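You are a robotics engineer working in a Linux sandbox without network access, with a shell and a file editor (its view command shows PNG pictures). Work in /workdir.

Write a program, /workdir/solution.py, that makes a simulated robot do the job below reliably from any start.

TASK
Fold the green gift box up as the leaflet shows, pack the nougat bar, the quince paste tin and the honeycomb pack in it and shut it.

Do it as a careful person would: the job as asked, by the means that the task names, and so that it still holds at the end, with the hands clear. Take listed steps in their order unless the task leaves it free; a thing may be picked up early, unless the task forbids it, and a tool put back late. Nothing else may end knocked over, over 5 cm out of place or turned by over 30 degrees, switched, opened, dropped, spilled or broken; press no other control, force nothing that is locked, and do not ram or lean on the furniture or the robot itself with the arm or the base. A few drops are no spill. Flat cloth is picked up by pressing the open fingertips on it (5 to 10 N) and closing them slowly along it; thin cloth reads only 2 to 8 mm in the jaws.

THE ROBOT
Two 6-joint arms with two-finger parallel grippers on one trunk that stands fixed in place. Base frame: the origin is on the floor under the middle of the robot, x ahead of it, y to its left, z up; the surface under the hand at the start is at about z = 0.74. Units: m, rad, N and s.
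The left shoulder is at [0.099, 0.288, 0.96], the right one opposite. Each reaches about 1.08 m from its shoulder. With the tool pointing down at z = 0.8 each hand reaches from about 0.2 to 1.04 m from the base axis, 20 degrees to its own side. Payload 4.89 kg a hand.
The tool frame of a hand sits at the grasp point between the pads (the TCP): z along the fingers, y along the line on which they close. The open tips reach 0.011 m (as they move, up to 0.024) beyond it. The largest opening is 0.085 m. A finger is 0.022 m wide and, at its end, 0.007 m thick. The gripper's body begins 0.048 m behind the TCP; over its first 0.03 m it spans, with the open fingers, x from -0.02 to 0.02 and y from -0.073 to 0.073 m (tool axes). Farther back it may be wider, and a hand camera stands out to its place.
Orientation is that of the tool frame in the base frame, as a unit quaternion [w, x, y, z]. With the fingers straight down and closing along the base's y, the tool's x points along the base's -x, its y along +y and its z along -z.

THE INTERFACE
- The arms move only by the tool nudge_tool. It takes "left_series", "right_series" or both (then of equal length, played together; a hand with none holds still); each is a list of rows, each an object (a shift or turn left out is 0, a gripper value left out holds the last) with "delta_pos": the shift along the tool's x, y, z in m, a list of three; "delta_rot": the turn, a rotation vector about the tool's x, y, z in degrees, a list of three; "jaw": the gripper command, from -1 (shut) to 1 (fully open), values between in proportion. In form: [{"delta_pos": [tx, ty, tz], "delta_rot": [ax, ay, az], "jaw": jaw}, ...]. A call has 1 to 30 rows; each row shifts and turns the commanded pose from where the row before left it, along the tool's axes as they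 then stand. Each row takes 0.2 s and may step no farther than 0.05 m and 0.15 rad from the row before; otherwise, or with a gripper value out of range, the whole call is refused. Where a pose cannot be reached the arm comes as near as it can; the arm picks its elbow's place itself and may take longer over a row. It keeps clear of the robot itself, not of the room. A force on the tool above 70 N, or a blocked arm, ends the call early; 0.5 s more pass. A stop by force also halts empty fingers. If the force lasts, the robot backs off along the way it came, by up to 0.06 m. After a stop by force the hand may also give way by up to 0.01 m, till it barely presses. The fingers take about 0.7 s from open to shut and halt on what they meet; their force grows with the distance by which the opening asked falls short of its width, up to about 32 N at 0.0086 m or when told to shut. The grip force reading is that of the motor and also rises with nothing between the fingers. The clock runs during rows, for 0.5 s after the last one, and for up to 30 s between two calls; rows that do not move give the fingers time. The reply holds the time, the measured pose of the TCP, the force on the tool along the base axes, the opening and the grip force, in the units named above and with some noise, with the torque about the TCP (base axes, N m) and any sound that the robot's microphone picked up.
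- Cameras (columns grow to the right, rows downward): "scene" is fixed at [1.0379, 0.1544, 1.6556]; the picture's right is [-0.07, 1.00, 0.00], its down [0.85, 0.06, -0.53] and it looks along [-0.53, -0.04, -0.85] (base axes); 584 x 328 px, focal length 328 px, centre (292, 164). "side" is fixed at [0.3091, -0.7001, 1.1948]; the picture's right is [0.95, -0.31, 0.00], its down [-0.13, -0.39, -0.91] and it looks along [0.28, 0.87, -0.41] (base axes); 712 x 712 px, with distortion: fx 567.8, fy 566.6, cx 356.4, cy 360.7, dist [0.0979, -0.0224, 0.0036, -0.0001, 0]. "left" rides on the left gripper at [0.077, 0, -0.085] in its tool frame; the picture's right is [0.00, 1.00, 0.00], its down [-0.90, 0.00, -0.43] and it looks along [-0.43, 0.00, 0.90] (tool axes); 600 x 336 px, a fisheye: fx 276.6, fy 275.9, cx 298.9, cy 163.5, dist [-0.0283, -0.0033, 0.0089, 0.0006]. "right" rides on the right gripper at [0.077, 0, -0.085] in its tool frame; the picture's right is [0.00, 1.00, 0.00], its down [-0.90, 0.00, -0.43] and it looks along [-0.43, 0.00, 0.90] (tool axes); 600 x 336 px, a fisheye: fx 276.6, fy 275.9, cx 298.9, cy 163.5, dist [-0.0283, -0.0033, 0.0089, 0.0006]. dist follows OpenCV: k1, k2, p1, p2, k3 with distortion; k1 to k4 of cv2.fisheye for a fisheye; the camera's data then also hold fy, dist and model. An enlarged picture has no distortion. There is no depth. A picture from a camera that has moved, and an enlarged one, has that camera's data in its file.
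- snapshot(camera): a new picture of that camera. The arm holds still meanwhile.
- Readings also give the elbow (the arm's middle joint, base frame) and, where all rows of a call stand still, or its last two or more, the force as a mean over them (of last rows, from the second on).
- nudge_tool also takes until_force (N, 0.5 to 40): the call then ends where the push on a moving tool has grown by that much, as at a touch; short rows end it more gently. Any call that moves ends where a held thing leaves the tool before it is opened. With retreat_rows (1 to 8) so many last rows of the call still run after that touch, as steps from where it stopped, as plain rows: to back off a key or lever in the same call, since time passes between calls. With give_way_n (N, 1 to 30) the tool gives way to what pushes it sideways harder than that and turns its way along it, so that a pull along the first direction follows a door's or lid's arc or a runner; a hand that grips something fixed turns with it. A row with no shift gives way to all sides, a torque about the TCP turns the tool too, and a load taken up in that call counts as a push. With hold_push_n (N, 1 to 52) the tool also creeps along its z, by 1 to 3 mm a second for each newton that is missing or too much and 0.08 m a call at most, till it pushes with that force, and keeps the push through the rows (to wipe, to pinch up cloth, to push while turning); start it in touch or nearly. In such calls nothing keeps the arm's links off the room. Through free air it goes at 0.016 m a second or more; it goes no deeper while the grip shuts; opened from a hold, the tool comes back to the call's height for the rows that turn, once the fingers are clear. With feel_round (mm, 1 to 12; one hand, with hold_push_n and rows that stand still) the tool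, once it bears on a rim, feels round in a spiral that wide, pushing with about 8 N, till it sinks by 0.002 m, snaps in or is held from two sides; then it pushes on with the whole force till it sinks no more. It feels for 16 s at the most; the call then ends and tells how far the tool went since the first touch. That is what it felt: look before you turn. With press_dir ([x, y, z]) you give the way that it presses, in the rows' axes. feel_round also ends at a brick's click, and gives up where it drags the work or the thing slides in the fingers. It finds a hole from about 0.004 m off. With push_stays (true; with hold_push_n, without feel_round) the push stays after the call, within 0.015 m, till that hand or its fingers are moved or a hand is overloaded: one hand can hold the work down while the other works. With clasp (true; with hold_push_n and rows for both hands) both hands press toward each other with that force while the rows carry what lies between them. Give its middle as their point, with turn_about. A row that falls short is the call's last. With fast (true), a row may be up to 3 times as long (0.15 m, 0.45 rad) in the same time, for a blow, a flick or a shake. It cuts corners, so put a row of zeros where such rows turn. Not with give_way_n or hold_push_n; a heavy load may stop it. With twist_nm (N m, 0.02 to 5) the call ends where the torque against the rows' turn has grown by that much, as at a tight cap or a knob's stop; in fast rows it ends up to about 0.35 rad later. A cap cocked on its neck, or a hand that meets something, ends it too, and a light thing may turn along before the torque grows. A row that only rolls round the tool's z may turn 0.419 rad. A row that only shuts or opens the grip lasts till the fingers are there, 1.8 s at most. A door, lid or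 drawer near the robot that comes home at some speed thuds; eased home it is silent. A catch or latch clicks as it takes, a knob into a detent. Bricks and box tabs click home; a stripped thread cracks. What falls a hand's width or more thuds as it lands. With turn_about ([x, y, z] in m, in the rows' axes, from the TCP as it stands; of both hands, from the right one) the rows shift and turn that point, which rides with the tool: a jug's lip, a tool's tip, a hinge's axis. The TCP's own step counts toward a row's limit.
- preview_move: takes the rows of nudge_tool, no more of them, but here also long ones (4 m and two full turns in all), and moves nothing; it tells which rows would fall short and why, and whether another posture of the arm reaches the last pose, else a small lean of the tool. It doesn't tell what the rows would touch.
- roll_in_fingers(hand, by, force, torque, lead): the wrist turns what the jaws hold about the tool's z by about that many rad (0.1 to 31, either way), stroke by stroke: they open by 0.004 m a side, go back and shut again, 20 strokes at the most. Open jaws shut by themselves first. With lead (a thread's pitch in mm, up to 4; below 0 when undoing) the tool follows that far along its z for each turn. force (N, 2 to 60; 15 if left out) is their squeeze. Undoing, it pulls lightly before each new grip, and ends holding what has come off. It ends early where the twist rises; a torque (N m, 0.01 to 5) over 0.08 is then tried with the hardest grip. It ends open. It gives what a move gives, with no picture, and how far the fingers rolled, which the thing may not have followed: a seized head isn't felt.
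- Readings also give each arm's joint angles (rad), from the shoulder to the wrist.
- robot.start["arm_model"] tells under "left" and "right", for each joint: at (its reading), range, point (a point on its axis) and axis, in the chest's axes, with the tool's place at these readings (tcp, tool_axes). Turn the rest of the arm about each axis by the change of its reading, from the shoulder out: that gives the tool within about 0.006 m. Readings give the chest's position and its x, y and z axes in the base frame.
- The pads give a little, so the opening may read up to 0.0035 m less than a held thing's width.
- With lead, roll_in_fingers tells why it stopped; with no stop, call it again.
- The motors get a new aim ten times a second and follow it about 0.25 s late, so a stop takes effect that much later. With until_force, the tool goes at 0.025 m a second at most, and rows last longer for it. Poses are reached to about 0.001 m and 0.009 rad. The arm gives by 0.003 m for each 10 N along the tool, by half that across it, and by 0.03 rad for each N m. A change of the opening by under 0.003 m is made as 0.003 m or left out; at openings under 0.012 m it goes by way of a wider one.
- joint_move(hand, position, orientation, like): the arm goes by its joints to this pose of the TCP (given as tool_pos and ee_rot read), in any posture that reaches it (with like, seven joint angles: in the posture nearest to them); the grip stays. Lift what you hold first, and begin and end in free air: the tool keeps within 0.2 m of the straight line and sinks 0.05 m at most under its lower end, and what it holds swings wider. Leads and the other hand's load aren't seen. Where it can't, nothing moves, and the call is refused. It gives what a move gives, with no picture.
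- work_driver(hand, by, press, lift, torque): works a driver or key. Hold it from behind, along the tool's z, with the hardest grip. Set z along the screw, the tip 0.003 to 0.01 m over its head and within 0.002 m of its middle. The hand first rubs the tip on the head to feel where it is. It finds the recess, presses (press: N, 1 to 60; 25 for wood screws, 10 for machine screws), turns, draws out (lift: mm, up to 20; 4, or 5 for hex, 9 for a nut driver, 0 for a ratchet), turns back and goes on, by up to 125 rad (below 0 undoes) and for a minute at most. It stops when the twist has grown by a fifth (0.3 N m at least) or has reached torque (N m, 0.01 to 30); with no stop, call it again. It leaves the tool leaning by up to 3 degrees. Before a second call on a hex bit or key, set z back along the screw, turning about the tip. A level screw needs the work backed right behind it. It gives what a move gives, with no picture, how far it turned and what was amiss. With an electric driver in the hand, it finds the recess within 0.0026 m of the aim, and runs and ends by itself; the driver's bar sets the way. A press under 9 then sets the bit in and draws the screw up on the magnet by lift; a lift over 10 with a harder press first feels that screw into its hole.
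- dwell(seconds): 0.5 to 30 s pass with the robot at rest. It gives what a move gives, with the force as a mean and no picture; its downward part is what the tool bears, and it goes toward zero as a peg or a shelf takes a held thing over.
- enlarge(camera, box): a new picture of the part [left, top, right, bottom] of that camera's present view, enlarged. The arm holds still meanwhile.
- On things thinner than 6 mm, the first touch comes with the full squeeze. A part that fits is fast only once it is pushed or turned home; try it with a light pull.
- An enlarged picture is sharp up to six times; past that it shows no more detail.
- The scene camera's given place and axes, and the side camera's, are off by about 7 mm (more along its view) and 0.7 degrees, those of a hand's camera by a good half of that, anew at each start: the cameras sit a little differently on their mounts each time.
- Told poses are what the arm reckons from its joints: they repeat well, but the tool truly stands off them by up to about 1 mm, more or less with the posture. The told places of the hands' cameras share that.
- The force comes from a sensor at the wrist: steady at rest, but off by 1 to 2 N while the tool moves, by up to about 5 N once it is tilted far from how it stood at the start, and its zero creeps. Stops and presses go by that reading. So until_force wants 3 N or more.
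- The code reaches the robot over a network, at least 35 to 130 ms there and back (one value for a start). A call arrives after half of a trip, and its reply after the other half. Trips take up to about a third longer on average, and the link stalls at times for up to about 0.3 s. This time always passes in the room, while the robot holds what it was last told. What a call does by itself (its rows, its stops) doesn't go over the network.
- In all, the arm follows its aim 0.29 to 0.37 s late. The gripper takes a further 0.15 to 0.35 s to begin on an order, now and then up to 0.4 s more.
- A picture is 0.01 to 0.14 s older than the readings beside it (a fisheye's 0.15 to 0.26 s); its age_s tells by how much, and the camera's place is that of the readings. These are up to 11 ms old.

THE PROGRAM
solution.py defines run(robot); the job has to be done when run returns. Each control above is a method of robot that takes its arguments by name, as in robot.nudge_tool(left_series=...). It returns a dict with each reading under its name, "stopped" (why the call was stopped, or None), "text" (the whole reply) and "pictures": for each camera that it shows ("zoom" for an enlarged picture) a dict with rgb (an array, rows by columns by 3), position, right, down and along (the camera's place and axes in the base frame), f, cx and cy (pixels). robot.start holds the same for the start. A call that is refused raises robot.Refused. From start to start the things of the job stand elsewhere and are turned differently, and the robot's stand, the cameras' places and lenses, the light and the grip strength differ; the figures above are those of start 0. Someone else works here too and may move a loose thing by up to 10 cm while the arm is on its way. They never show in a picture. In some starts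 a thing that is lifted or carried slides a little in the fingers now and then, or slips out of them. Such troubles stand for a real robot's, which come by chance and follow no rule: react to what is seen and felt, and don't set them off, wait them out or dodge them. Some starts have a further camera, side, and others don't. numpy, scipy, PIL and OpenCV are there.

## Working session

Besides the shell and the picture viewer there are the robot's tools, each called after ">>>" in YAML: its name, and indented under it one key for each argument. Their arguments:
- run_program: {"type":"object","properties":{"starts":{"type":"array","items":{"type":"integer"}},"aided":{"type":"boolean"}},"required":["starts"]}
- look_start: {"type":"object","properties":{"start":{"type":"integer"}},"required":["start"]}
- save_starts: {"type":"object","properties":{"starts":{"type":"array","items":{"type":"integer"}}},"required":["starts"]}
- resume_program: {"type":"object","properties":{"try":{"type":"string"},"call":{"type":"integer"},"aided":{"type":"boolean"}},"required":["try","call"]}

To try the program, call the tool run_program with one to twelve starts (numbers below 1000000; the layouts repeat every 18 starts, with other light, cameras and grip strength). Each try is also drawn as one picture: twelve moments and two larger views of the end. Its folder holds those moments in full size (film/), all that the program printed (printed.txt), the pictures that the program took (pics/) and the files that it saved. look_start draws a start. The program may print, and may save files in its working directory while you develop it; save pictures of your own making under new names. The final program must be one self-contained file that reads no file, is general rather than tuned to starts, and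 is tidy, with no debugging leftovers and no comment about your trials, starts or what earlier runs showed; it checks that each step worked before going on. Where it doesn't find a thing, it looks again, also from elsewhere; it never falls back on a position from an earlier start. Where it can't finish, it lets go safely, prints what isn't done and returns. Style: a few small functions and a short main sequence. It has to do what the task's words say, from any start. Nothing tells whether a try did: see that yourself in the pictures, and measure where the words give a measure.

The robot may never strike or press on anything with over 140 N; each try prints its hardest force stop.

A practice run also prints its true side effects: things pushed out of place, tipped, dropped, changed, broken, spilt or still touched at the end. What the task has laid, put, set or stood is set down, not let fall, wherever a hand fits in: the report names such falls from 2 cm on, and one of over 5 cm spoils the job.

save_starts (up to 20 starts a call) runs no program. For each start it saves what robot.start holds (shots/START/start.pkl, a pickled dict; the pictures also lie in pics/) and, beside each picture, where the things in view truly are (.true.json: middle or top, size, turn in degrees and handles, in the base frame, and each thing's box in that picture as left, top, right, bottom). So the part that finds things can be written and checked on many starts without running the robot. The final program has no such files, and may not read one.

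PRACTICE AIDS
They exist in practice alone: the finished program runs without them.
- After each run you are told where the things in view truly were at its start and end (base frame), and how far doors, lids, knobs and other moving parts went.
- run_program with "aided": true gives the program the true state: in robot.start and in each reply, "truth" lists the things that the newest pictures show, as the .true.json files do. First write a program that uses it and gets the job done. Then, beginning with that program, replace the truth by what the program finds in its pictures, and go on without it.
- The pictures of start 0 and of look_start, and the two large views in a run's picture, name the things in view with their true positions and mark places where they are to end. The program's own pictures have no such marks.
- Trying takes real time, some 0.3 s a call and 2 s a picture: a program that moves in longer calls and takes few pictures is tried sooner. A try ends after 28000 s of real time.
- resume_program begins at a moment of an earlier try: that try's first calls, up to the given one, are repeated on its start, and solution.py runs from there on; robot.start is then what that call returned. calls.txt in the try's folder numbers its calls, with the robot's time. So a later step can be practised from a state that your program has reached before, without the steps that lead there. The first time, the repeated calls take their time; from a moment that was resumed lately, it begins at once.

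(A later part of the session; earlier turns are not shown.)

```bash
cd /workdir; cat dev/sim.py; cat dev/rep/h.py dev/rep/t4.py dev/rep/t5.py dev/rep/t6.py; cat dev/dbg.py dev/e7.py dev/e8.py
```

```text
"""Local replica: floating compliant 2F-85 grippers + creased blank."""
import mujoco, numpy as np, pickle, json, cv2, copy
from scipy.spatial.transform import Rotation as Rot
TZ=0.74
def q2R(q): return Rot.from_quat([q[1],q[2],q[3],q[0]]).as_matrix()
def R2q(R): x,y,z,w=Rot.from_matrix(R).as_quat(); return np.array([w,x,y,z])
def S(*v): return ' '.join('%.6g'%x for x in np.ravel(v))
def mm(*v): return S(np.ravel(v)/1000)
def rect(x0,x1,y0,y1): return [(x0,y0),(x1,y0),(x1,y1),(x0,y1)]
def panels():
    P=[('box',None,None,None,rect(-66.5,66.5,-108.3,108.3),0)]
    P.append(('front wall','box',(-66.5,0),(0,1,0),rect(-130.5,-66.5,-105,105),210))
    P.append(('back wall','box',(66.5,0),(0,-1,0),rect(66.5,131.5,-105,105),210))
    P.append(('lid','back wall',(131.5,0),(0,-1,0),rect(131.5,261.3,-97.4,97.4),195))
    arc=[(297.5+22*np.sin(a),70+22*np.cos(a)) for a in np.linspace(0,np.pi/2,4)]
    P.append(('tuck flap','lid',(261.3,0),(0,-1,0),[(261.3,92)]+arc+[(x,-y) for x,y in arc[::-1]]+[(261.3,-92)],184))
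    for n,s in(('left',1),('right',-1)):
        f=lambda L,sx=1:[(sx*x,s*y) for x,y in L]
        ear=[(69.95,105),(130,105),(126,141),(113,166.5),(72,166.5),(69.95,163.5)]
        P.append((n+' front ear','front wall',(-100,s*105),(s,0,0),f(ear,-1),61))
        P.append((n+' back ear','back wall',(100,s*105),(s,0,0),f(ear),61))
        P.append((n+' outer wall','box',(0,s*108.3),(s,0,0),f(rect(-68,68,108.3,173.3)),136))
        P.append((n+' wall top',n+' outer wall',(0,s*173.3),(s,0,0),f(rect(-64,64,173.3,180.1)),142))
        P.append((n+' inner wall',n+' wall top',(0,s*180.1),(s,0,0),f([(-64,180.1),(64,180.1),(61,243.0),(-61,243.0)]),128))
        P.append((n+' lid wing','lid',(195,s*97.4),(s,0,0),f([(134,97.4),(136,108),(143,120),(160,137),(200,152.5),(235,152.5),(255,97.4)]),121))
    return P
PAN=panels()
GOODS={'nougat bar':((150,52,18),'.7 .1 .12',0.15),'quince paste tin':((95,55,18),'.85 .7 .15',0.11),'honeycomb pack':((85,55,18),'.9 .9 .88',0.09)}
def box_xml(c,yaw,mu):
    meshes=[]
    def body(name):
        n,par,piv,ax,poly,L=[p for p in PAN if p[0]==name][0]; poly=np.array(poly,float)
        o=np.array(piv if piv else (0,0),float)
        pp=[p for p in PAN if p[0]==par]; po=np.array(pp[0][2] if pp and pp[0][2] else (0,0),float)
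        area=abs(np.sum(poly[:,0]*np.roll(poly[:,1],1)-poly[:,1]*np.roll(poly[:,0],1)))/2e6
        if par is None: x=f'<body name="{n}" pos="{S(c[0],c[1],TZ+.0015)}" euler="0 0 {np.radians(yaw)}"><freejoint name="box"/>'
        else: x=f'<body name="{n}" pos="{mm(*(o-po),0)}"><joint name="{n}" axis="{S(ax)}" damping="{0.003*L/100}" armature="2e-5" stiffness="1" frictionloss="{0.021*L/210}" solimpfriction=".995 .999 .001" solreffriction=".004 1" range="-1.6 {2.85 if n[-4:]=="wall" and "inner" not in n else 2.7}"/>'
        q=poly-o; col={'box':'.25 .55 .35'}.get(n,'.45 .75 .4' if 'ear' in n or 'wing' in n or 'tuck' in n else '.2 .6 .55' if 'inner' in n else '.3 .62 .4')
        a=f'name="{n}" class="card" rgba="{col} 1" mass="{area*0.48}" friction="{mu}"'
        if len(q)==4 and 'inner' not in n: x+=f'<geom {a} type="box" pos="{mm(*q.mean(0),0)}" size="{mm(*np.ptp(q,axis=0)/2,1.5)}"/>'
        else:
            meshes.append(f'<mesh name="{n}" vertex="{mm([[*v,z] for v in q for z in(-1.5,1.5)])}"/>'); x+=f'<geom {a} type="mesh" mesh="{n}"/>'
        return x+''.join(body(p[0]) for p in PAN if p[1]==n)+'</body>'
    return body('box'),''.join(meshes)
def bar(name,a,b,hx,ht):
    a,b=np.array(a,float),np.array(b,float); d=b-a
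    return f'<geom name="{name}" class="grip" type="box" pos="{mm(0,*(a+b)/2)}" size="{mm(hx,ht,np.linalg.norm(d)/2)}" euler="{-np.arctan2(d[0],d[1])} 0 0"/>'
def grip_xml(h):
    def finger(s,q):
        n=f'{h}_{s}'
        return f'''<body quat="{q}" gravcomp="1"><body name="{n}_driver" pos="0 .0306 .0549" gravcomp="1"><joint name="{n}_d" axis="1 0 0" range="0 .9" armature=".005" damping=".1" solimplimit=".95 .99 .001" solreflimit=".005 1"/>{bar(n+'_driver',(0,0),(34,-6),9,7)}
<body name="{n}_coupler" pos="0 .0315 -.0061" gravcomp="1"><joint name="{n}_c" axis="1 0 0" range="-1.57 0" armature=".001" solimplimit=".95 .99 .001" solreflimit=".005 1"/>{bar(n+'_coupler',(0,-3),(6.5,53),9,5.5)}</body></body>
<body name="{n}_spring" pos="0 .0132 .0609" gravcomp="1"><joint name="{n}_s" axis="1 0 0" range="-.2967 .9" armature=".001" stiffness=".05" springref="2.62" damping=".00125"/>{bar(n+'_link',(-3,-3),(40,47.5),19.5,6)}
<body name="{n}_follower" pos="0 .055 .0375" gravcomp="1"><joint name="{n}_f" axis="1 0 0" pos="0 -.018 .0065" range="-.8727 .8727" armature=".001"/>{bar(n+'_knuckle',(4,-3),(-21,9),13.5,6)}
<geom name="{n}_bracket" class="grip" type="mesh" mesh="bracket"/>
<geom name="{n}_pad" class="grip" type="box" size=".0108 .0035 .01875" pos="0 -.022 .03227" rgba=".1 .1 .1 1"/></body></body></body>'''
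    b=-0.1393
    return f'''<body name="{h}_car" gravcomp="1"><freejoint name="{h}_car"/><inertial pos="0 0 0" mass="1e5" diaginertia="1e4 1e4 1e4"/>
<body name="{h}_tool" gravcomp="1"><inertial pos="0 0 0" mass="2" diaginertia=".02 .02 .02"/>
<joint name="{h}_x" type="slide" axis="1 0 0" stiffness="5500" damping="150"/><joint type="slide" axis="0 1 0" stiffness="5500" damping="150"/><joint type="slide" axis="0 0 1" stiffness="2700" damping="110"/>
<joint axis="1 0 0" stiffness="33" damping="1.5"/><joint axis="0 1 0" stiffness="33" damping="1.5"/><joint axis="0 0 1" stiffness="33" damping="1.5"/>
<body gravcomp="1"><geom name="{h}_body" class="grip" type="cylinder" size=".0375 .022" pos="0 0 -.122"/><geom name="{h}_palm" class="grip" type="box" size=".030 .037 .018" pos="0 0 -.082"/>
<geom name="{h}_wrist" class="grip" type="cylinder" size=".042 .075" pos="0 0 -.22" rgba=".6 .62 .66 1"/>
<geom name="{h}_cam" class="grip" type="box" size=".017 .019 .016" pos=".083 0 -.098" euler="0 -.445 0" rgba=".3 .3 .45 1"/><geom name="{h}_stalk" class="grip" type="capsule" size=".008" fromto=".08 0 -.105 .035 0 -.14"/>
<geom name="{h}_back" class="grip" type="box" size=".012 .016 .02" pos="-.051 0 -.095"/></body>
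<body pos="0 0 {b}" gravcomp="1">{finger('p','1 0 0 0')}{finger('m','0 0 0 1')}</body></body></body>'''
def build(lay,mu):
    bx,meshes=box_xml(lay['c'],lay['yaw'],mu)
    pad=[[x,y,z] for x in(-10.8,10.8) for y,z in((-25.5,13.5),(-18.5,13.5),(-18.5,48),(-20.3,51),(-25.5,51))]
    br=[[x,y,z] for x in(-7.5,7.5) for y,z in((-19,45),(-14.5,40),(-12.5,14),(-8,6),(-22,6))]
    g=''.join(f'<body name="{n}" pos="{S(*lay["goods"][n][:2],TZ+.009)}" euler="0 0 {np.radians(lay["goods"][n][2])}"><freejoint/><geom name="{n}" class="card" type="box" size="{mm(np.array(s)/2)}" rgba="{c} 1" mass="{m}" friction=".35"/></body>' for n,(s,c,m) in GOODS.items())
    eq=''.join(f'<connect anchor="0 0 0" body1="{h}_{s}_follower" body2="{h}_{s}_coupler" solimp=".95 .99 .001" solref=".005 1"/>' for h in('left','right') for s in'pm')
    eq+=''.join(f'<joint joint1="{h}_p_d" joint2="{h}_m_d" solimp=".95 .99 .001" solref=".005 1"/>' for h in('left','right'))
    eq+=''.join(f'<connect name="lock_{h}" site1="{h}_tab" site2="{h}_slot" active="false" solref=".01 1" solimp=".99 .999 .001"/>' for h in('left','right'))
    for h,s in(('left',1),('right',-1)):
        bx=bx.replace(f'<geom name="{h} inner wall"',f'<site name="{h}_tab" pos="{mm(0,s*63.4,0)}"/><geom name="{h} inner wall"').replace('<geom name="box"',f'<site name="{h}_slot" pos="{mm(0,s*101.5,1.6)}"/><geom name="box"')
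    xe=lay['xe']
    return f'''<mujoco><compiler angle="radian" autolimits="true"/><option timestep=".001" integrator="implicitfast" cone="elliptic" impratio="10"/>
<default><geom solref=".004 1" solimp=".97 .997 .0005"/><default class="card"><geom contype="1" conaffinity="7"/></default><default class="grip"><geom friction=".5" mass=".02" rgba=".25 .25 .27 1" contype="2" conaffinity="5"/></default></default>
<asset>{meshes}<mesh name="pad" vertex="{mm(pad)}"/><mesh name="bracket" vertex="{mm(br)}"/></asset>
<worldbody><geom name="table" type="box" pos="{xe+.4} 0 {TZ-.015}" size=".4 .7 .015" rgba=".6 .45 .3 1" friction=".35" contype="4" conaffinity="3"/><geom name="floor" type="plane" size="3 3 1" rgba=".75 .75 .75 1" contype="4" conaffinity="3"/>
<geom name="leaflet" type="box" pos="{lay.get("leaf",xe+.6)} 0 {TZ+.125}" size=".003 .22 .135" euler="0 .3 0" rgba=".9 .9 .95 1" contype="4" conaffinity="3"/>
<geom name="stand" type="box" pos=".06 0 .77" size=".11 .55 .03" rgba=".2 .2 .25 1" contype="4" conaffinity="3"/>
{bx}{g}{grip_xml('left').replace('class="grip"','class="grip" contype="10" conaffinity="21"')}{grip_xml('right').replace('class="grip"','class="grip" contype="18" conaffinity="13"')}</worldbody>
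<contact><pair geom1="left_p_pad" geom2="left_m_pad" solref=".004 1" solimp=".99 .999 .0005"/><pair geom1="right_p_pad" geom2="right_m_pad" solref=".004 1" solimp=".99 .999 .0005"/></contact><equality>{eq}</equality><actuator>{''.join(f'<position name="{h}_{s}" joint="{h}_{s}_d" kp="20" kv="1" forcerange="-1.5 1.5"/>' for h in('left','right') for s in 'pm')}</actuator></mujoco>'''
XE=[.35,.49,.41,.43,.46,.39,.54,.41,.40,.40,.51,.51,.53,.55,.49,.45,.40,.39]
def layout(s):
    T={}
    import glob
    for f in glob.glob(f'/workdir/shots/{s}/pics/*.true.json'):
        for t in json.load(open(f))['things']: T[t['name']]=t
    c=T['green gift box']['centre']
    return dict(c=c[:2],yaw=(T['green gift box']['yaw']+270)%360-180,leaf=max(XE[s]+.6,c[0]+.42),xe=XE[s],goods={n:(*T[n]['centre'][:2],T[n]['yaw']) for n in GOODS},start=s)
class Arm:
    def __init__(s,m):
        k=[0,1,3,4,5,6]; s.q0=np.array(m['at'])[k]; s.rng=np.array(m['range'])[k]; s.pt=np.array(m['point'])[k]+[0,0,.96]; s.ax=np.array(m['axis'])[k]
        s.ax/=np.linalg.norm(s.ax,axis=1)[:,None]; s.tcp=np.array(m['tcp'])+[0,0,.96]; s.R0=Rot.from_matrix(np.array(m['tool_axes']).T).as_matrix(); s.q=s.q0.copy()
    def fk(s,q):
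        R=np.eye(3); t=np.zeros(3); pts=[]; axs=[]
        for p,a,d in zip(s.pt,s.ax,q-s.q0):
            pts.append(R@p+t); axs.append(R@a); Q=cv2.Rodrigues(a*d)[0]; t=R@(p-Q@p)+t; R=R@Q
        return R@s.tcp+t,R@s.R0,np.array(pts),np.array(axs)
    def ik(s,p,R,q=None):
        q=(s.q if q is None else q).copy()
        for i in range(25):
            P,Q,pts,axs=s.fk(q); e=np.r_[p-P,cv2.Rodrigues(R@Q.T)[0].ravel()*.3]
            if np.abs(e).max()<2e-4: break
            J=np.vstack([np.cross(axs,P-pts).T,axs.T*.3]); dq=J.T@np.linalg.solve(J@J.T+1e-4*np.eye(6),e)
            q=np.clip(q+dq*min(1,.3/np.abs(dq).max()),s.rng[:,0],s.rng[:,1])
        return q,np.linalg.norm(e)
    def caps(s,q):
        P,R,p,a=s.fk(q); w3=P-R[:,2]*.242; sh=p[0]+a[1]*((p[1]-p[0])@a[1])*-1
        return [('upper',sh,p[2]+(sh-p[0]),.055),('fore',p[2],p[3],.045),('w1',p[3],p[4],.05),('w2',p[4],w3,.048),('w3',w3+R[:,2]*-.02,P-R[:,2]*.10,.043)]
def segd(a,b,c,d):
    t=np.linspace(0,1,9)[:,None]; A=a+(b-a)*t; u=d-c; k=np.clip((A-c)@u/(u@u),0,1)[:,None]
    return np.linalg.norm(A-c-k*u,axis=1).min()
class Refused(Exception): pass
H=('left','right')
class Robot:
    Refused=Refused
    def __init__(s,lay,mu=.35,scale=1.,back=1.,noise=0.,seed=0):
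        s.lay=lay; s.m=m=mujoco.MjModel.from_xml_string(build(lay,mu)); s.d=d=mujoco.MjData(m); s.rng=np.random.default_rng(seed); s.noise=noise
        st=pickle.load(open(f'/workdir/shots/{lay["start"]}/start.pkl','rb')); s.arm={h:Arm(st['arm_model'][h]) for h in H}; s.st={k:st[k] for k in('arm_model','chest position','chest axes')}
        s.cmd={h:(np.array(st[h+'_tool_pos']),q2R(st[h+'_ee_rot'])) for h in H}; s.jaw={h:1. for h in H}; s.drv={h:0. for h in H}
        s.hn=[p[0] for p in PAN[1:]]; s.hj=np.array([m.joint(n).id for n in s.hn]); s.hq=m.jnt_qposadr[s.hj]; s.hL=np.array([p[5] for p in PAN[1:]])/210*scale; s.hmax=np.zeros(len(s.hn)); s.back=back; s.ref=np.zeros(len(s.hn))
        s.car={h:(m.joint(h+'_car').qposadr[0],m.joint(h+'_car').dofadr[0]) for h in H}; s.tq={h:m.joint(h+'_x').qposadr[0] for h in H}
        s.aim={h:(s.cmd[h][0].copy(),s.cmd[h][1].copy()) for h in H}
        for h in H: a=s.car[h][0]; d.qpos[a:a+7]=np.r_[s.cmd[h][0],R2q(s.cmd[h][1])]
        s.gn=[m.geom(i).name for i in range(m.ngeom)]; s.touch={}; s.warn={}; s.frames=[]; s.film=None; s.trace=None; s.sounds=[]; s.calls=0; s.npic=0; s.lockF=8.; s.jq={}; s.lag=28; s.lockd=.002
        s.crease(); s.advance(.1); s.start=s.reply(); s.start.update(s.st)
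    def crease(s):
        th=np.degrees(s.d.qpos[s.hq]); s.hmax=a=np.maximum(s.hmax,th); on=np.clip((a-12)/16,0,1); f=(.39*th+.0005*th*th)*on*s.back
        s.ref=np.maximum(s.ref,f); s.ref+=np.maximum(0,f+.11*th*on-s.ref)*.01/3.6
        T=np.interp(a,[0,14,30,180],[.309,.309,.225,.215])*s.hL; span=np.maximum(a-(.39*a+.0005*a*a)*on*s.back,14*(a<14)+.1)
        k=T/np.radians(span); k=k*np.minimum(1,span/np.maximum(np.abs(th-s.ref),1e-6))
        s.m.jnt_stiffness[s.hj]=k; s.m.qpos_spring[s.hq]=np.radians(s.ref)
        s.d.xfrc_applied[:]=0
        for h in H:
            e=s.m.equality('lock_'+h).id; v=s.d.site(h+'_tab').xpos-s.d.site(h+'_slot').xpos; n=np.linalg.norm(v)
            if not s.d.eq_active[e] and n<s.lockd and s.d.time>.05: s.d.eq_active[e]=1; s.sounds.append('click')
    def advance(s,T,until=None):
        """aim follows cmd linearly over T"""
        d=s.d; n=max(1,int(round(T/.01))); a0=dict(s.aim)
        vel={h:((s.cmd[h][0]-a0[h][0])/(n*.01),cv2.Rodrigues(a0[h][1].T@s.cmd[h][1])[0].ravel()/(n*.01)) for h in H}
        qs={h:R2q(a0[h][1]) for h in H}; stop=None
        for i in range(n):
            for j,h in enumerate(H):
                a,b=s.car[h]; q=qs[h].copy(); mujoco.mju_quatIntegrate(q,vel[h][1],i*.01)
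                d.qpos[a:a+3]=a0[h][0]+vel[h][0]*i*.01; d.qpos[a+3:a+7]=q; d.qvel[b:b+3]=vel[h][0]; d.qvel[b+3:b+6]=vel[h][1]
                Q=s.jq.setdefault(h,[]); Q.append(s.jaw[h]); J=Q[0]; del Q[:-s.lag]
                w=(J+1)/2*.0853; tgt=.86 if J<=-.999 else np.arcsin(.0370/.0575)-np.arcsin((w/2-.00565)/.0575)
                now=d.qpos[s.m.joint(h+'_p_d').qposadr[0]]; s.drv[h]=np.clip(s.drv[h]+np.clip(tgt-s.drv[h],-.0115,.0115),now-.25,now+.25); d.ctrl[2*j:2*j+2]=s.drv[h]
            mujoco.mj_step(s.m,d,10); s.crease()
            if i%4==0: s.contacts()
            if s.trace: s.trace()
            if s.film and d.time>=s.film[0]: s.film[0]+=s.film[1]; s.shot()
            if i%2==0:
                for h in H:
                    F=s.force(h,vel[h][0])
                    if np.linalg.norm(F)>70: stop='force'
                    if until and np.linalg.norm(vel[h][0])>1e-5 and -(F-until[1][h])@vel[h][0]/np.linalg.norm(vel[h][0])>until[0]: stop='touch'
                if stop: break
        f=(i+1)*.01
        for h in H: s.aim[h]=(a0[h][0]+vel[h][0]*f,a0[h][1]@cv2.Rodrigues(vel[h][1]*f)[0])
        if stop: s.cmd=dict(s.aim); s.contacts()
        return stop
    def force(s,h,v=None):
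        d=s.d; F=np.zeros(3); f=np.zeros(6); own=s.m.body(h+'_car').id; root=s.m.body_rootid[s.m.geom_bodyid]
        if d.ncon:
            g=d.contact.geom; r=root[g]==own
< truncated lines 171-201 >
...r p in(a,b):
                    if p[2]-r<TZ+.02 and p[0]+r>s.lay['xe'] or p[2]-r<.82 and p[0]-r<.18: s.warn[f'low {h} {n}']=p.round(3).tolist()
                    if p[0]+r>s.lay['xe']+.52+(p[2]-r-TZ)*.3 and p[2]-r<TZ+.28 and abs(p[1])-r<.25: s.warn[f'leaflet {h} {n}']=p.round(3).tolist()
            for n,a,b,r in C[h][3:]:
                for n2,a2,b2,r2 in C[h][:1+(n=='w3')]:
                    if segd(a,b,a2,b2)-r-r2<.01: s.warn[f'self {h} {n} {n2}']=A.q.round(2).tolist()
        for n,a,b,r in C['left']:
            for n2,a2,b2,r2 in C['right']:
                g=segd(a,b,a2,b2)-r-r2
                if g<.03: s.warn[f'arms {n}-{n2}']=min(round(g,3),s.warn.get(f'arms {n}-{n2}',1))
    def width(s,h):
        f=lambda k:s.d.body(f'{h}_{k}_follower').xpos+s.d.body(f'{h}_{k}_follower').xmat.reshape(3,3)@[0,-.0255,.032]
        return float((f('p')-f('m'))@s.d.body(h+'_tool').xmat.reshape(3,3)[:,1])
    def angles(s): return dict(zip(s.hn,np.degrees(s.d.qpos[s.hq])))
    def truth(s):
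        T=[]
        for n in['box']+list(GOODS):
            b=s.d.body(n); R=b.xmat.reshape(3,3); yaw=np.degrees(np.arctan2(R[1,0],R[0,0]))
            T.append(dict(name='green gift box' if n=='box' else n,centre=b.xpos.round(4).tolist(),yaw=round(yaw-90*(n=='box'),1),tilt=round(np.degrees(np.arccos(min(1,R[2,2]))),1)))
        return T+[dict(name='green gift box '+n,now=a) for n,a in s.angles().items()]
    def reply(s,stop=None):
        r=dict(t=round(s.d.time,2),stopped=stop,text=' '.join(s.sounds),pictures={},truth=s.truth()); s.sounds=[]; s.calls+=1
        for h in H:
            b=s.d.body(h+'_tool'); F=s.force(h)+s.noise*s.rng.normal(size=3)
            r.update({h+'_tool_pos':b.xpos.round(4).tolist(),h+'_ee_rot':b.xquat.round(4).tolist(),h+'_force':F.round(1).tolist(),h+'_mean force':F.round(2).tolist(),h+'_width':round(s.width(h),4),h+'_joint angles':np.insert(s.arm[h].q,2,0).tolist(),h+'_torque':[0,0,0],h+'_gripper_force':0})
        return r
    def nudge_tool(s,left_series=None,right_series=None,until_force=None,fast=False):
        ser={h:v for h,v in zip(H,(left_series,right_series)) if v}; n={len(v) for v in ser.values()}
        if len(n)!=1 or max(n)>30: raise Refused('rows')
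        for v in ser.values():
            for r in v:
                dr=np.radians(r.get('delta_rot',[0,0,0])); k=3 if fast else 1
                if np.linalg.norm(r.get('delta_pos',[0]))>.05*k or np.linalg.norm(dr)>(.15*k if np.abs(dr[:2]).max()>1e-6 else .419) or abs(r.get('jaw',0))>1: raise Refused(f'row {r}')
        until=(until_force,{h:s.force(h) for h in H}) if until_force else None; stop=None
        for i in range(max(n)):
            T=.2
            for h,v in ser.items():
                r=v[i]; p,R=s.cmd[h]; dp=np.array(r.get('delta_pos',[0,0,0.]),float); dr=np.radians(np.array(r.get('delta_rot',[0,0,0.]),float))
                s.cmd[h]=(p+R@dp,R@cv2.Rodrigues(dr)[0])
                if 'jaw' in r:
                    if not dp.any() and not dr.any() and r['jaw']!=s.jaw[h]: T=max(T,.25+s.lag*.01+abs(r['jaw']-s.jaw[h])*.35)
                    s.jaw[h]=r['jaw']
                if until: T=max(T,np.linalg.norm(dp)/.025)
            s.check_arms(); stop=s.advance(T,until)
            if stop: break
        s.advance(.5); return s.reply(stop)
    def save(s,name,arms,extra=None):
        pickle.dump(dict(qpos=s.d.qpos.copy(),qvel=s.d.qvel.copy(),time=s.d.time,eq=s.d.eq_active.copy(),ctrl=s.d.ctrl.copy(),q={h:s.arm[h].q for h in H},own={k:getattr(s,k) for k in('hmax','ref','cmd','aim','jaw','drv')},aim={h:tuple(p) for h,p in arms.aim.items()},extra=extra),open(f'/tmp/{name}.pkl','wb'))
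    def restore(s,name,arms,Pose):
        o=pickle.load(open(f'/tmp/{name}.pkl','rb')); s.d.qpos[:]=o['qpos']; s.d.qvel[:]=o['qvel']; s.d.time=o['time']; s.d.eq_active[:]=o['eq']; s.d.ctrl[:]=o['ctrl']; s.__dict__.update(o['own'])
        for h in H: s.arm[h].q=o['q'][h]
        s.jq={}; mujoco.mj_forward(s.m,s.d); s.crease(); s.advance(.01); arms.aim={h:Pose(*p) for h,p in o['aim'].items()}; arms.reply=s.reply(); return o['extra']
    def dwell(s,seconds): s.advance(seconds); return s.reply()
    def snapshot(s,camera): s.npic+=1; return s.reply()
    def enlarge(s,camera,box): s.npic+=1; return s.reply()
    def render(s,eye,at,W=320,Hh=240,fov=40):
        eye,at=np.array(eye,float),np.array(at,float); z=at-eye; z/=np.linalg.norm(z); x=np.cross(z,[0,0,1] if abs(z[2])<.999 else[1,0,0]); x/=np.linalg.norm(x); y=np.cross(z,x)
        f=W/2/np.tan(np.radians(fov/2)); u,v=np.meshgrid(np.arange(W)-W/2,np.arange(Hh)-Hh/2); V=(u[...,None]*x+v[...,None]*y)/f+z; V/=np.linalg.norm(V,axis=2)[...,None]
        n=W*Hh; g=np.zeros(n,np.int32); dist=np.zeros(n); N=np.zeros(3*n)
        mujoco.mj_multiRay(s.m,s.d,eye,V.ravel(),None,True,s.m.body('world').id-1,g,dist,N,n,10)
        N=N.reshape(-1,3); c=s.m.geom_rgba[g,:3]*(.62+.38*(N@[-.35,.45,.82]))[:,None]; c[g<0]=1
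        im=(np.clip(c,0,1)*255).astype(np.uint8).reshape(Hh,W,3); G=g.reshape(Hh,W); D=dist.reshape(Hh,W); e=np.zeros((Hh,W),bool)
        e[1:]|=G[1:]!=G[:-1]; e[:,1:]|=G[:,1:]!=G[:,:-1]; im[e]=(im[e]*.55).astype(np.uint8)
        return im[:,:,::-1].copy()
    view=[(-.45,-.5,.42)]
    def shot(s,tag=''):
        c=s.d.body('box').xpos+[0,0,.06]
        for v in s.view:
            im=s.render(c+v[:3],c+(v[3:6] if len(v)>3 else(0,0,0)),fov=v[6] if len(v)>6 else 42); cv2.putText(im,f'{s.d.time:.1f} {tag}',(3,12),0,.42,(0,0,200),1); s.frames.append(im)
    def sheet(s,path='/workdir/pics/rep.png',cols=5):
        F=s.frames+[np.zeros_like(s.frames[0])]*(-len(s.frames)%cols)
        cv2.imwrite(path,np.vstack([np.hstack(F[i:i+cols]) for i in range(0,len(F),cols)]))
    def status(s,tag=''):
        ab=lambda n:''.join(w[0] for w in n.split()).upper() if ' ' in n else n; T=s.truth()[0]
        print(f'[{s.d.time:.0f}s] {tag} |',' '.join(f'{ab(n)}={a:.0f}' for n,a in s.angles().items() if abs(a)>.6),'| box',T['centre'],round(T['yaw']+90,1),T['tilt'],*[f'LOCK{h[0]}' for h in H if s.d.eq_active[s.m.equality('lock_'+h).id]])
        if s.touch: print('     touch:',', '.join(f"{a.replace('left','L').replace('right','R')}~{ab(b) if '_' not in b else b} {v:.1f}" for (a,b),v in s.touch.items()))
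        N={k:v for k,v in s.near.items() if k not in s.touch}; s.near={}
        if N: print('     near:',', '.join(f"{a.replace('left','L').replace('right','R')}~{ab(b) if '_' not in b else b} {v*1000:.0f}" for (a,b),v in N.items()))
        if s.warn: print('     WARN',s.warn)
        s.touch={}; s.warn={}
if __name__=='__main__':
    import time
    t=time.time(); r=Robot(layout(0)); print(time.time()-t)
    for j in(1,0,-.5,-1):
        t=time.time(); o=r.nudge_tool(left_series=[{'jaw':j}]); b=r.d.body('left_p_follower'); tip=b.xpos+b.xmat.reshape(3,3)@[0,-.0255,.051]
        print(j,o['left_width'],o['left_tool_pos'][2]-tip[2],o['t'],time.time()-t)
    t=time.time(); r.view=[(-.45,-.5,.62),(-.3,.35,.25,.15,.35,.28,40)]; r.shot(); print(time.time()-t); r.nudge_tool(left_series=[{'jaw':1}]); r.shot(); r.status(); r.sheet(cols=4)
import sys,glob,pickle,time,numpy as np; sys.path.insert(0,'/workdir/dev')
import sim
np.set_printoptions(precision=1,suppress=True,linewidth=200)
G={}
def load(extra=''):
    for f in sorted(glob.glob('/workdir/dev/src/[a-y]_*.py')): exec(compile(open(f).read(),f,'exec'),G)
    return type('M',(),{k:(staticmethod(v) if callable(v) and not isinstance(v,type) else v) for k,v in G.items() if not k.startswith('__')})
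def world(xe=.45,off=85,y=0.02,yaw=0,start=0,shots=True,view=None,**kw):
    lay=dict(c=(xe+off/1000,y),yaw=yaw,xe=xe,start=start,goods={'nougat bar':(xe+.25,-.5,20),'quince paste tin':(xe+.1,.5,40),'honeycomb pack':(xe+.25,.5,0)})
    r=sim.Robot(lay,**kw)
    if view: r.view=view
    r.quiet=False
    def dbg(tag,*a):
        if r.quiet: return
        r.status(tag)
        if shots: r.shot(tag)
    G['dbg']=dbg
    return r,G['Arms'](r)
def true_box(r):
    t=r.truth()[0]; return G['Frame'](t['centre'][0]*1000,t['centre'][1]*1000,740,t['yaw']+90)
from h import *
xe=float(sys.argv[1]); a,b=map(int,sys.argv[2:4]); V=eval(sys.argv[4]) if len(sys.argv)>4 else [(-.35,-.55,.45,.0,0,.02,40)]
M=load(); r,arms=world(xe=xe,off=94,view=V); B=lambda:true_box(r); L,R=1,-1
S=[lambda:(M.start_back_crease(arms,B()),M.raise_front_wall(arms,B())),
   lambda:M.raise_back_wall(arms,B()),
   lambda:(M.take_over(arms,R,B()),M.fold_ear(arms,B(),L,-1),M.fold_ear(arms,B(),L,1)),
   lambda:(M.take_over(arms,L,B()),M.fold_ear(arms,B(),R,-1),M.fold_ear(arms,B(),R,1)),
   lambda:(M.right_back_wall(arms,B()),side(R)),
   lambda:(M.take_over(arms,R,B()),side(L)),
   lambda:packall(),
   lambda:(M.crease_tuck(arms,B()),M.enter_wings(arms,B())),
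   lambda:(M.enter_tuck(arms,B()),M.press_lid(arms,B()))]
def side(s):
    b=M.lift_side_flap(arms,B(),s); print('felt',B().local(b.origin)); M.roll_side_wall(arms,b,s); M.lock_side_wall(arms,b,s)
def packall():
    b=B(); arms.go({L:[b.pose(-40,250,150)],R:[b.pose(-20,-40,130,(0,-20)),b.pose(-40,-250,150)]})
    for k,(n,w,h) in enumerate((('quince paste tin',55,L),('honeycomb pack',55,L),('nougat bar',52,R))):
        t=[t for t in r.truth() if t['name']==n][0]; g=M.Frame(t['centre'][0]*1000,t['centre'][1]*1000,740,t['yaw'])
        arms.go({h:[M.over(g,110,w+20)],**({L:[b.pose(-40,250,150)]} if h==R else {})}); M.pack(arms,h,g,w,B(),k)
if a: r.restore(f'c{xe}_{a}',arms,M.Pose)
if len(sys.argv)>5: r.film=[r.d.time+float(sys.argv[5]),float(sys.argv[6])]
try:
    for k in range(a,b): S[k](); r.save(f'c{xe}_{k+1}',arms)
finally: r.status('end'); r.shot('end'); r.sheet(cols=5)
from h import *
M=load(); exec(open('/workdir/dev/roll.py').read(),G); r,arms=world(xe=.45,off=94,view=[(-.4,-.10,.15,0,-.08,0.02,40)]); B=lambda:true_box(r); L,R=1,-1
r.restore('c0.45_4',arms,M.Pose); exec(sys.argv[1] if len(sys.argv)>1 else '',G); r.lockd=.001
try:
    r.quiet=True; G['nudge_lid'](arms,B()); M.lift_side_flap(arms,B(),R); r.quiet=False; r.status('lifted')
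    at=G['roll3'](arms,B(),R); G['press_top'](arms,at,R)
finally: r.sheet(cols=6)
from h import *
M=load(); exec(open('/workdir/dev/dbg.py').read(),G); exec(open('/workdir/dev/e7.py').read(),G)
s=int(sys.argv[1]); r=sim.Robot(sim.layout(s)); G['dbg']=r.status; arms=M.Arms(r)
G['position'](arms,G['XE'][s],int(sys.argv[2]))
np.set_printoptions(precision=1, suppress=True, linewidth=200)
XE=[350,490,410,430,460,390,540,410,400,400,510,510,530,550,490,450,400,390]
ARMS=[]
def things(arms): return {t['name'].replace('green gift box ','').replace('green gift box','box'):t for t in arms.reply.get('truth',[])}
def tbox(arms):
    t=things(arms)['box']; return Frame(t['centre'][0]*1000,t['centre'][1]*1000,740,t['yaw']+90)
def angle_of(arms,n): return things(arms).get(n,{}).get('now',np.nan)
def real_dbg(tag):
    arms=ARMS[0]; T=things(arms); ab=lambda n:''.join(w[0] for w in n.split()).upper() if ' ' in n else n
    snd=re.findall(r'[^.\n]*(?:click|thud|crack|sound|heard)[^.\n]*',arms.heard); arms.heard=''
    print(f"[{arms.reply['t']:.0f}s] {tag} |",' '.join(f"{ab(n)}={t['now']:.0f}" for n,t in sorted(T.items()) if 'now' in t and abs(t['now'])>0.6),'|',*([T['box']['centre'],T['box']['yaw']+90,T['box']['tilt']] if 'box' in T else []),'L',arms.force(LEFT),'R',arms.force(RIGHT),*snd)
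def zoom(arms,P,half=170,cam=None):
    pics={**(arms.robot.start.get('pictures') or {}),**ZP}
    for cam in ([cam] if cam else ['side','scene']):
        pic=pics.get(cam)
        if pic is None: continue
        Q=(np.array(P)/1000-pic['position'])@np.column_stack([pic['right'],pic['down'],pic['along']])
        u,v=pic['cx']+pic['f']*Q[0]/Q[2],pic['cy']+pic['f']*Q[1]/Q[2]; w=pic['f']*half/1000/Q[2]; H,W=pic['rgb'].shape[:2]
        arms.robot.enlarge(camera=cam,box=[int(max(0,u-w)),int(max(0,v-w)),int(min(W,u+w)),int(min(H,v+w))])
ZP={}
def resumed(robot, gaps=(0,0)):
    arms=Arms(robot); ARMS.append(arms)
    for h,g in zip((LEFT,RIGHT),gaps):
        p=arms.pose(h); F=arms.force(h); a=p.axes[:,2]
        if np.linalg.norm(F)>6: p=shifted(p,-(GIVE_ACROSS*F+(GIVE_ALONG-GIVE_ACROSS)*a*(a@F)))
        arms.aim[h]=p._replace(gap=g)
    return arms
def look(arms,P,half=150,cams=('side',)):
    for cam in cams:
        try:
            if cam not in ZP: ZP[cam]=arms.robot.snapshot(camera=cam)['pictures'][cam]
        except Exception as e: print('no',cam); continue
        zoom(arms,P,half,cam)
dbg=real_dbg
SQUEEZE=3; STEP=15
W={'nougat bar':52,'quince paste tin':55,'honeycomb pack':55}
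def tgood(arms,n,T):
    t=T[n]; return Frame(t['centre'][0]*1000,t['centre'][1]*1000,740,t['yaw'])
def position(arms,xe,var):
    global SQUEEZE,STEP
    T=things(arms); box=tbox(arms); SQUEEZE=[2,4,10][var]; STEP=[15,6,15][var]
    P=box.world([PIVOT,0,0]); G={n:tgood(arms,n,T) for n in W}
    for n in sorted(W,key=lambda n:-abs(G[n].origin[1])):
        g=G[n]; hand=1 if g.origin[1]>0 else -1; y=hand*max(440,hand*P[1]+360)
        if hand*(g.origin[1]-y)>20: continue
        S=[Frame(xe+x,y,740) for x in(100,170,240,310,380)]
        S=[s for s in S if all(np.linalg.norm(s.origin-G[k].origin)>130 for k in W if k!=n)]
        s=min(S,key=lambda s:np.linalg.norm(s.origin-g.origin))
        arms.go({hand:[over(g,150,W[n]+20)]}); park(arms,hand,g,W[n],s); G[n]=s; print(n,s.origin,things(arms).get(n,{}).get('centre'),things(arms).get(n,{}).get('yaw'))
    for k in range(4):
        box=tbox(arms); yaw=wrap(box.yaw)
        if abs(yaw)<3 and abs(box.origin[0]-xe-100)<8 and abs(box.origin[1])<20: break
        n=np.ceil(abs(yaw)/60); to=yaw*(1-1/n) if n else 0
        goal=Frame(xe+(130 if n<2 else 160),0,740,to).moved(-PIVOT)
        if var==2: slide_blank(arms,box,goal,12,hold_push_n=12)
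        else: slide_blank(arms,box,goal,[22,12][var])
    dbg('placed')
def run(robot):
    arms=Arms(robot); ARMS.append(arms); B=lambda:tbox(arms); L,R=LEFT,RIGHT
    dbg('start'); yaw=wrap(B().yaw)
    if abs(yaw)>20:
        k={-117:(2,0),57:(9,1),-69:(4,2)}[round(yaw)]
        return position(arms,XE[k[0]],k[1])
    start_back_crease(arms,B()); raise_front_wall(arms,B()); raise_back_wall(arms,B())
    take_over(arms,R,B()); fold_ear(arms,B(),L,-1); fold_ear(arms,B(),L,1)
    take_over(arms,L,B()); fold_ear(arms,B(),R,-1); fold_ear(arms,B(),R,1)
    zoom(arms,B().world([0,-60,40]),150,'side')
    lift_side_flap(arms,B(),R); roll2(arms,B(),R,0); zoom(arms,B().world([0,-60,40]),150,'side'); print(arms.reply['text'])
dbg=real_dbg
def run(robot):
    arms=resumed(robot); B=lambda:tbox(arms); L,R=LEFT,RIGHT
    arms.wait(.5); dbg('start')
    nudge_lid(arms,B())
    lift_side_flap(arms,B(),R); b=B(); at=roll3(arms,b,R); look(arms,b.world([0,-60,60]),130); press_top(arms,at,R); need(arms,R,'wall top',70)
    take_over(arms,R,B()); lift_side_flap(arms,B(),L); b=B(); at=roll3(arms,b,L); press_top(arms,at,L)
    arms.go({L:[b.pose(-40,200,170)],R:[b.pose(-20,-60,130,(0,-20)),b.pose(-40,-200,170)]}); dbg('done'); look(arms,b.world([0,0,60]),170,('side','scene'))
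```

View /workdir/pics/leaf.png

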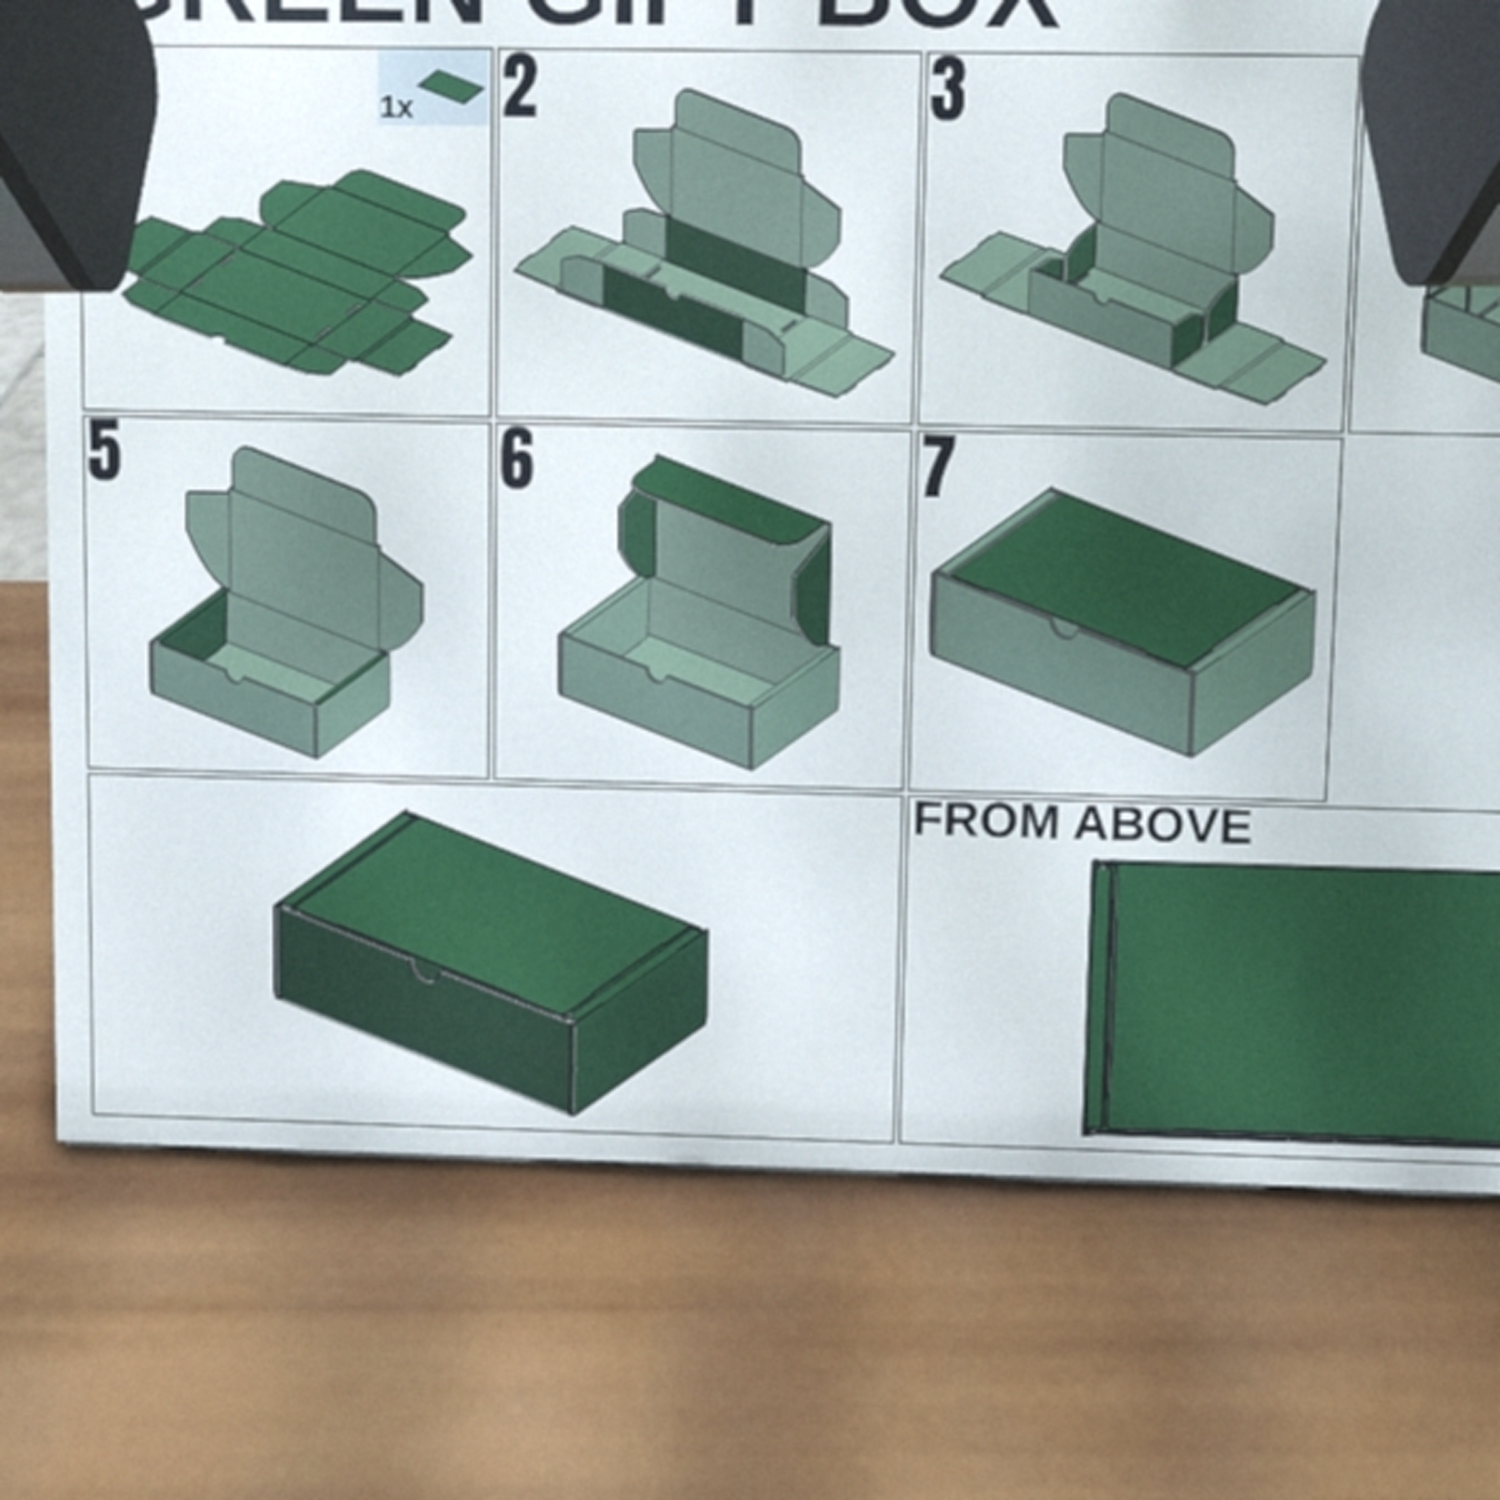

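View /workdir/start0/pics/000_scene.png

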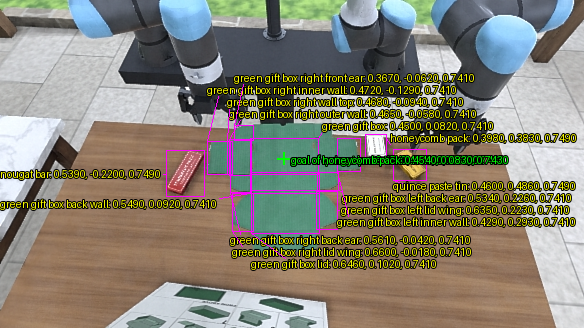

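```bash
cd /workdir/dev/rep; sed -n 168,203p ../sim.py; time python3 t4.py 0.45 4 5 2>&1 | cut -c1-260
```

```text
        d=s.d; F=np.zeros(3); f=np.zeros(6); own=s.m.body(h+'_car').id; root=s.m.body_rootid[s.m.geom_bodyid]
        if d.ncon:
            g=d.contact.geom; r=root[g]==own
            for i in np.nonzero(r[:,0]!=r[:,1])[0]:
                mujoco.mj_contactForce(s.m,d,i,f); w=d.contact.frame[i].reshape(3,3).T@f[:3]; F+=w if r[i,1] else -w
        return F
    def contacts(s):
        d=s.d; f=np.zeros(6); acc={}
        for i,(a,b) in enumerate(d.contact.geom):
            A,B=s.gn[a],s.gn[b]
            if '_' not in A: A,B=B,A
            if '_' in A or 'leaflet' in(A,B) or (A in GOODS)!=(B in GOODS) and 'table' not in(A,B):
                mujoco.mj_contactForce(s.m,d,i,f)
                k=(A.replace('_p_','_').replace('_m_','_'),B); acc[k]=acc.get(k,0)+f[0]
        for k,v in acc.items():
            if v>.05 and k[0][:5]!=k[1][:5] or v>.05 and '_' not in k[1]: s.touch[k]=max(s.touch.get(k,0),v)
    near={}; nearlim=.008
    def clearance(s):
        m,d=s.m,s.d; G=[i for i,n in enumerate(s.gn) if '_' in n and not n.endswith(('pad','bracket'))]; O=[i for i,n in enumerate(s.gn) if n!='floor']
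        D=np.linalg.norm(d.geom_xpos[G][:,None]-d.geom_xpos[O][None],axis=2)-m.geom_rbound[G][:,None]-m.geom_rbound[O][None]
        for i,j in zip(*np.nonzero(D<.02)):
            A,B=s.gn[G[i]],s.gn[O[j]]
            if '_' in B and (A[:5]==B[:5] or A[0]=='r'): continue
            v=mujoco.mj_geomDistance(m,d,G[i],O[j],.02,None)
            if v!=0 and v<s.nearlim*(2 if '_' in B else 1): k=(A.replace('_p_','_').replace('_m_','_'),B); s.near={**s.near,k:min(s.near.get(k,1),v)}
    def check_arms(s):
        s.clearance()
        C={}
        for h in H:
            A=s.arm[h]; A.q,e=A.ik(*s.cmd[h]); C[h]=A.caps(A.q)
            if e>.002: s.warn['reach '+h]=(round(e,3),s.cmd[h][0].round(3).tolist(),A.q.round(2).tolist())
            if abs(np.sin(A.q[4]))<.25: s.warn['singular '+h]=A.q.round(2).tolist()
            for n,a,b,r in C[h][1:4]:
                for p in(a,b):
                    if p[2]-r<TZ+.02 and p[0]+r>s.lay['xe'] or p[2]-r<.82 and p[0]-r<.18: s.warn[f'low {h} {n}']=p.round(3).tolist()
                    if p[0]+r>s.lay['xe']+.52+(p[2]-r-TZ)*.3 and p[2]-r<TZ+.28 and abs(p[1])-r<.25: s.warn[f'leaflet {h} {n}']=p.round(3).tolist()
[104s] righted | FW=81 BW=85 LFE=85 LBE=84 RFE=87 RBE=86 | box [0.5384, 0.0164, 0.7415] -1.1 0.0
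     touch: L_pad~box 27.8, R_pad~TF 1.6
     near: R_link~TF 4, R_knuckle~TF 2, L_back~lid 5
[110s] bite 2.0 8.8 | FW=80 BW=84 LFE=84 LBE=84 RFE=86 RBE=85 | box [0.5386, 0.0167, 0.7415] -1.1 0.0
     touch: L_pad~box 26.6, R_pad~table 11.0, R_pad~RIW 9.7
[113s] lifted | FW=80 BW=83 LFE=84 LBE=84 RFE=86 RBE=85 RIW=22 | box [0.5386, 0.0181, 0.7415] -1.0 0.0
     touch: R_pad~table 3.4, L_pad~box 25.3, R_pad~RIW 14.1
felt [-0.2 -3.4  0. ]
[120s] pass 1 | FW=80 BW=82 LFE=84 LBE=83 RFE=85 RBE=84 RIW=30 | box [0.5386, 0.0181, 0.7415] -1.0 0.0
     touch: L_pad~box 28.1, R_pad~RIW 21.0
[126s] upright | FW=80 BW=82 LFE=83 LBE=83 RFE=85 RBE=83 ROW=14 RWT=10 RIW=122 | box [0.5387, 0.0182, 0.7415] -1.1 0.0
     touch: L_pad~box 25.5, R_pad~RIW 3.8
[131s] pinched 3.1 | FW=79 BW=81 LFE=83 LBE=83 RFE=89 RBE=83 ROW=5 RIW=63 | box [0.5387, 0.017, 0.7415] -0.8 0.0
     touch: L_pad~box 26.5, R_pad~RIW 2.3, R_pad~RFE 61.8
     near: R_link~RFE 3, R_knuckle~RFE 7
[135s] foot | FW=76 BW=78 LFE=83 LBE=82 RFE=86 RBE=82 ROW=4 RIW=59 | box [0.5428, 0.0192, 0.7415] 2.6 0.0
     touch: R_pad~RFE 84.6, L_pad~box 24.1
     near: R_link~RFE 3, R_knuckle~RFE 6, L_palm~right_p_coupler 11, R_link~FW 6, L_palm~right_p_knuckle 12, L_cam~right_p_coupler 13, L_link~right_p_bracket 15
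[138s] top 38 z 70.1 | FW=76 BW=77 LFE=83 LBE=82 RFE=85 RBE=82 ROW=4 RIW=59 | box [0.5426, 0.019, 0.7415] 3.0 0.1
     touch: L_pad~box 49.1, R_pad~RFE 57.3
     near: L_palm~right_p_coupler 12, L_palm~right_p_knuckle 12, L_cam~FW 7, L_cam~right_p_coupler 15, L_link~right_p_bracket 16, R_link~FW 6, R_link~RFE 4, R_knuckle~RFE 7, L_knuckle~right_p_pad 14, L_coupler~right_p_pad 14
[141s] top 52 z 69.0 | FW=79 BW=77 LFE=83 LBE=82 RFE=84 RBE=82 ROW=5 RIW=59 | box [0.5422, 0.0191, 0.7415] 2.9 0.1
     touch: L_pad~box 23.6, R_pad~RFE 50.0
     near: L_coupler~right_p_pad 14, L_knuckle~right_p_pad 13, L_cam~FW 8, L_coupler~right_p_link 15
[142s] off | FW=79 BW=77 LFE=83 LBE=82 RFE=84 RBE=82 ROW=5 RIW=58 | box [0.5425, 0.0199, 0.7415] 2.9 0.0
     touch: L_pad~box 14.4, R_pad~RFE 17.8
     near: L_cam~FW 8, L_coupler~right_p_link 15, L_coupler~right_p_pad 14, L_knuckle~right_p_pad 13
[142s] end | FW=79 BW=77 LFE=83 LBE=82 RFE=84 RBE=82 ROW=5 RIW=58 | box [0.5425, 0.0199, 0.7415] 2.9 0.0
real	0m8.130s
user	0m7.860s
sys	0m0.163s
```

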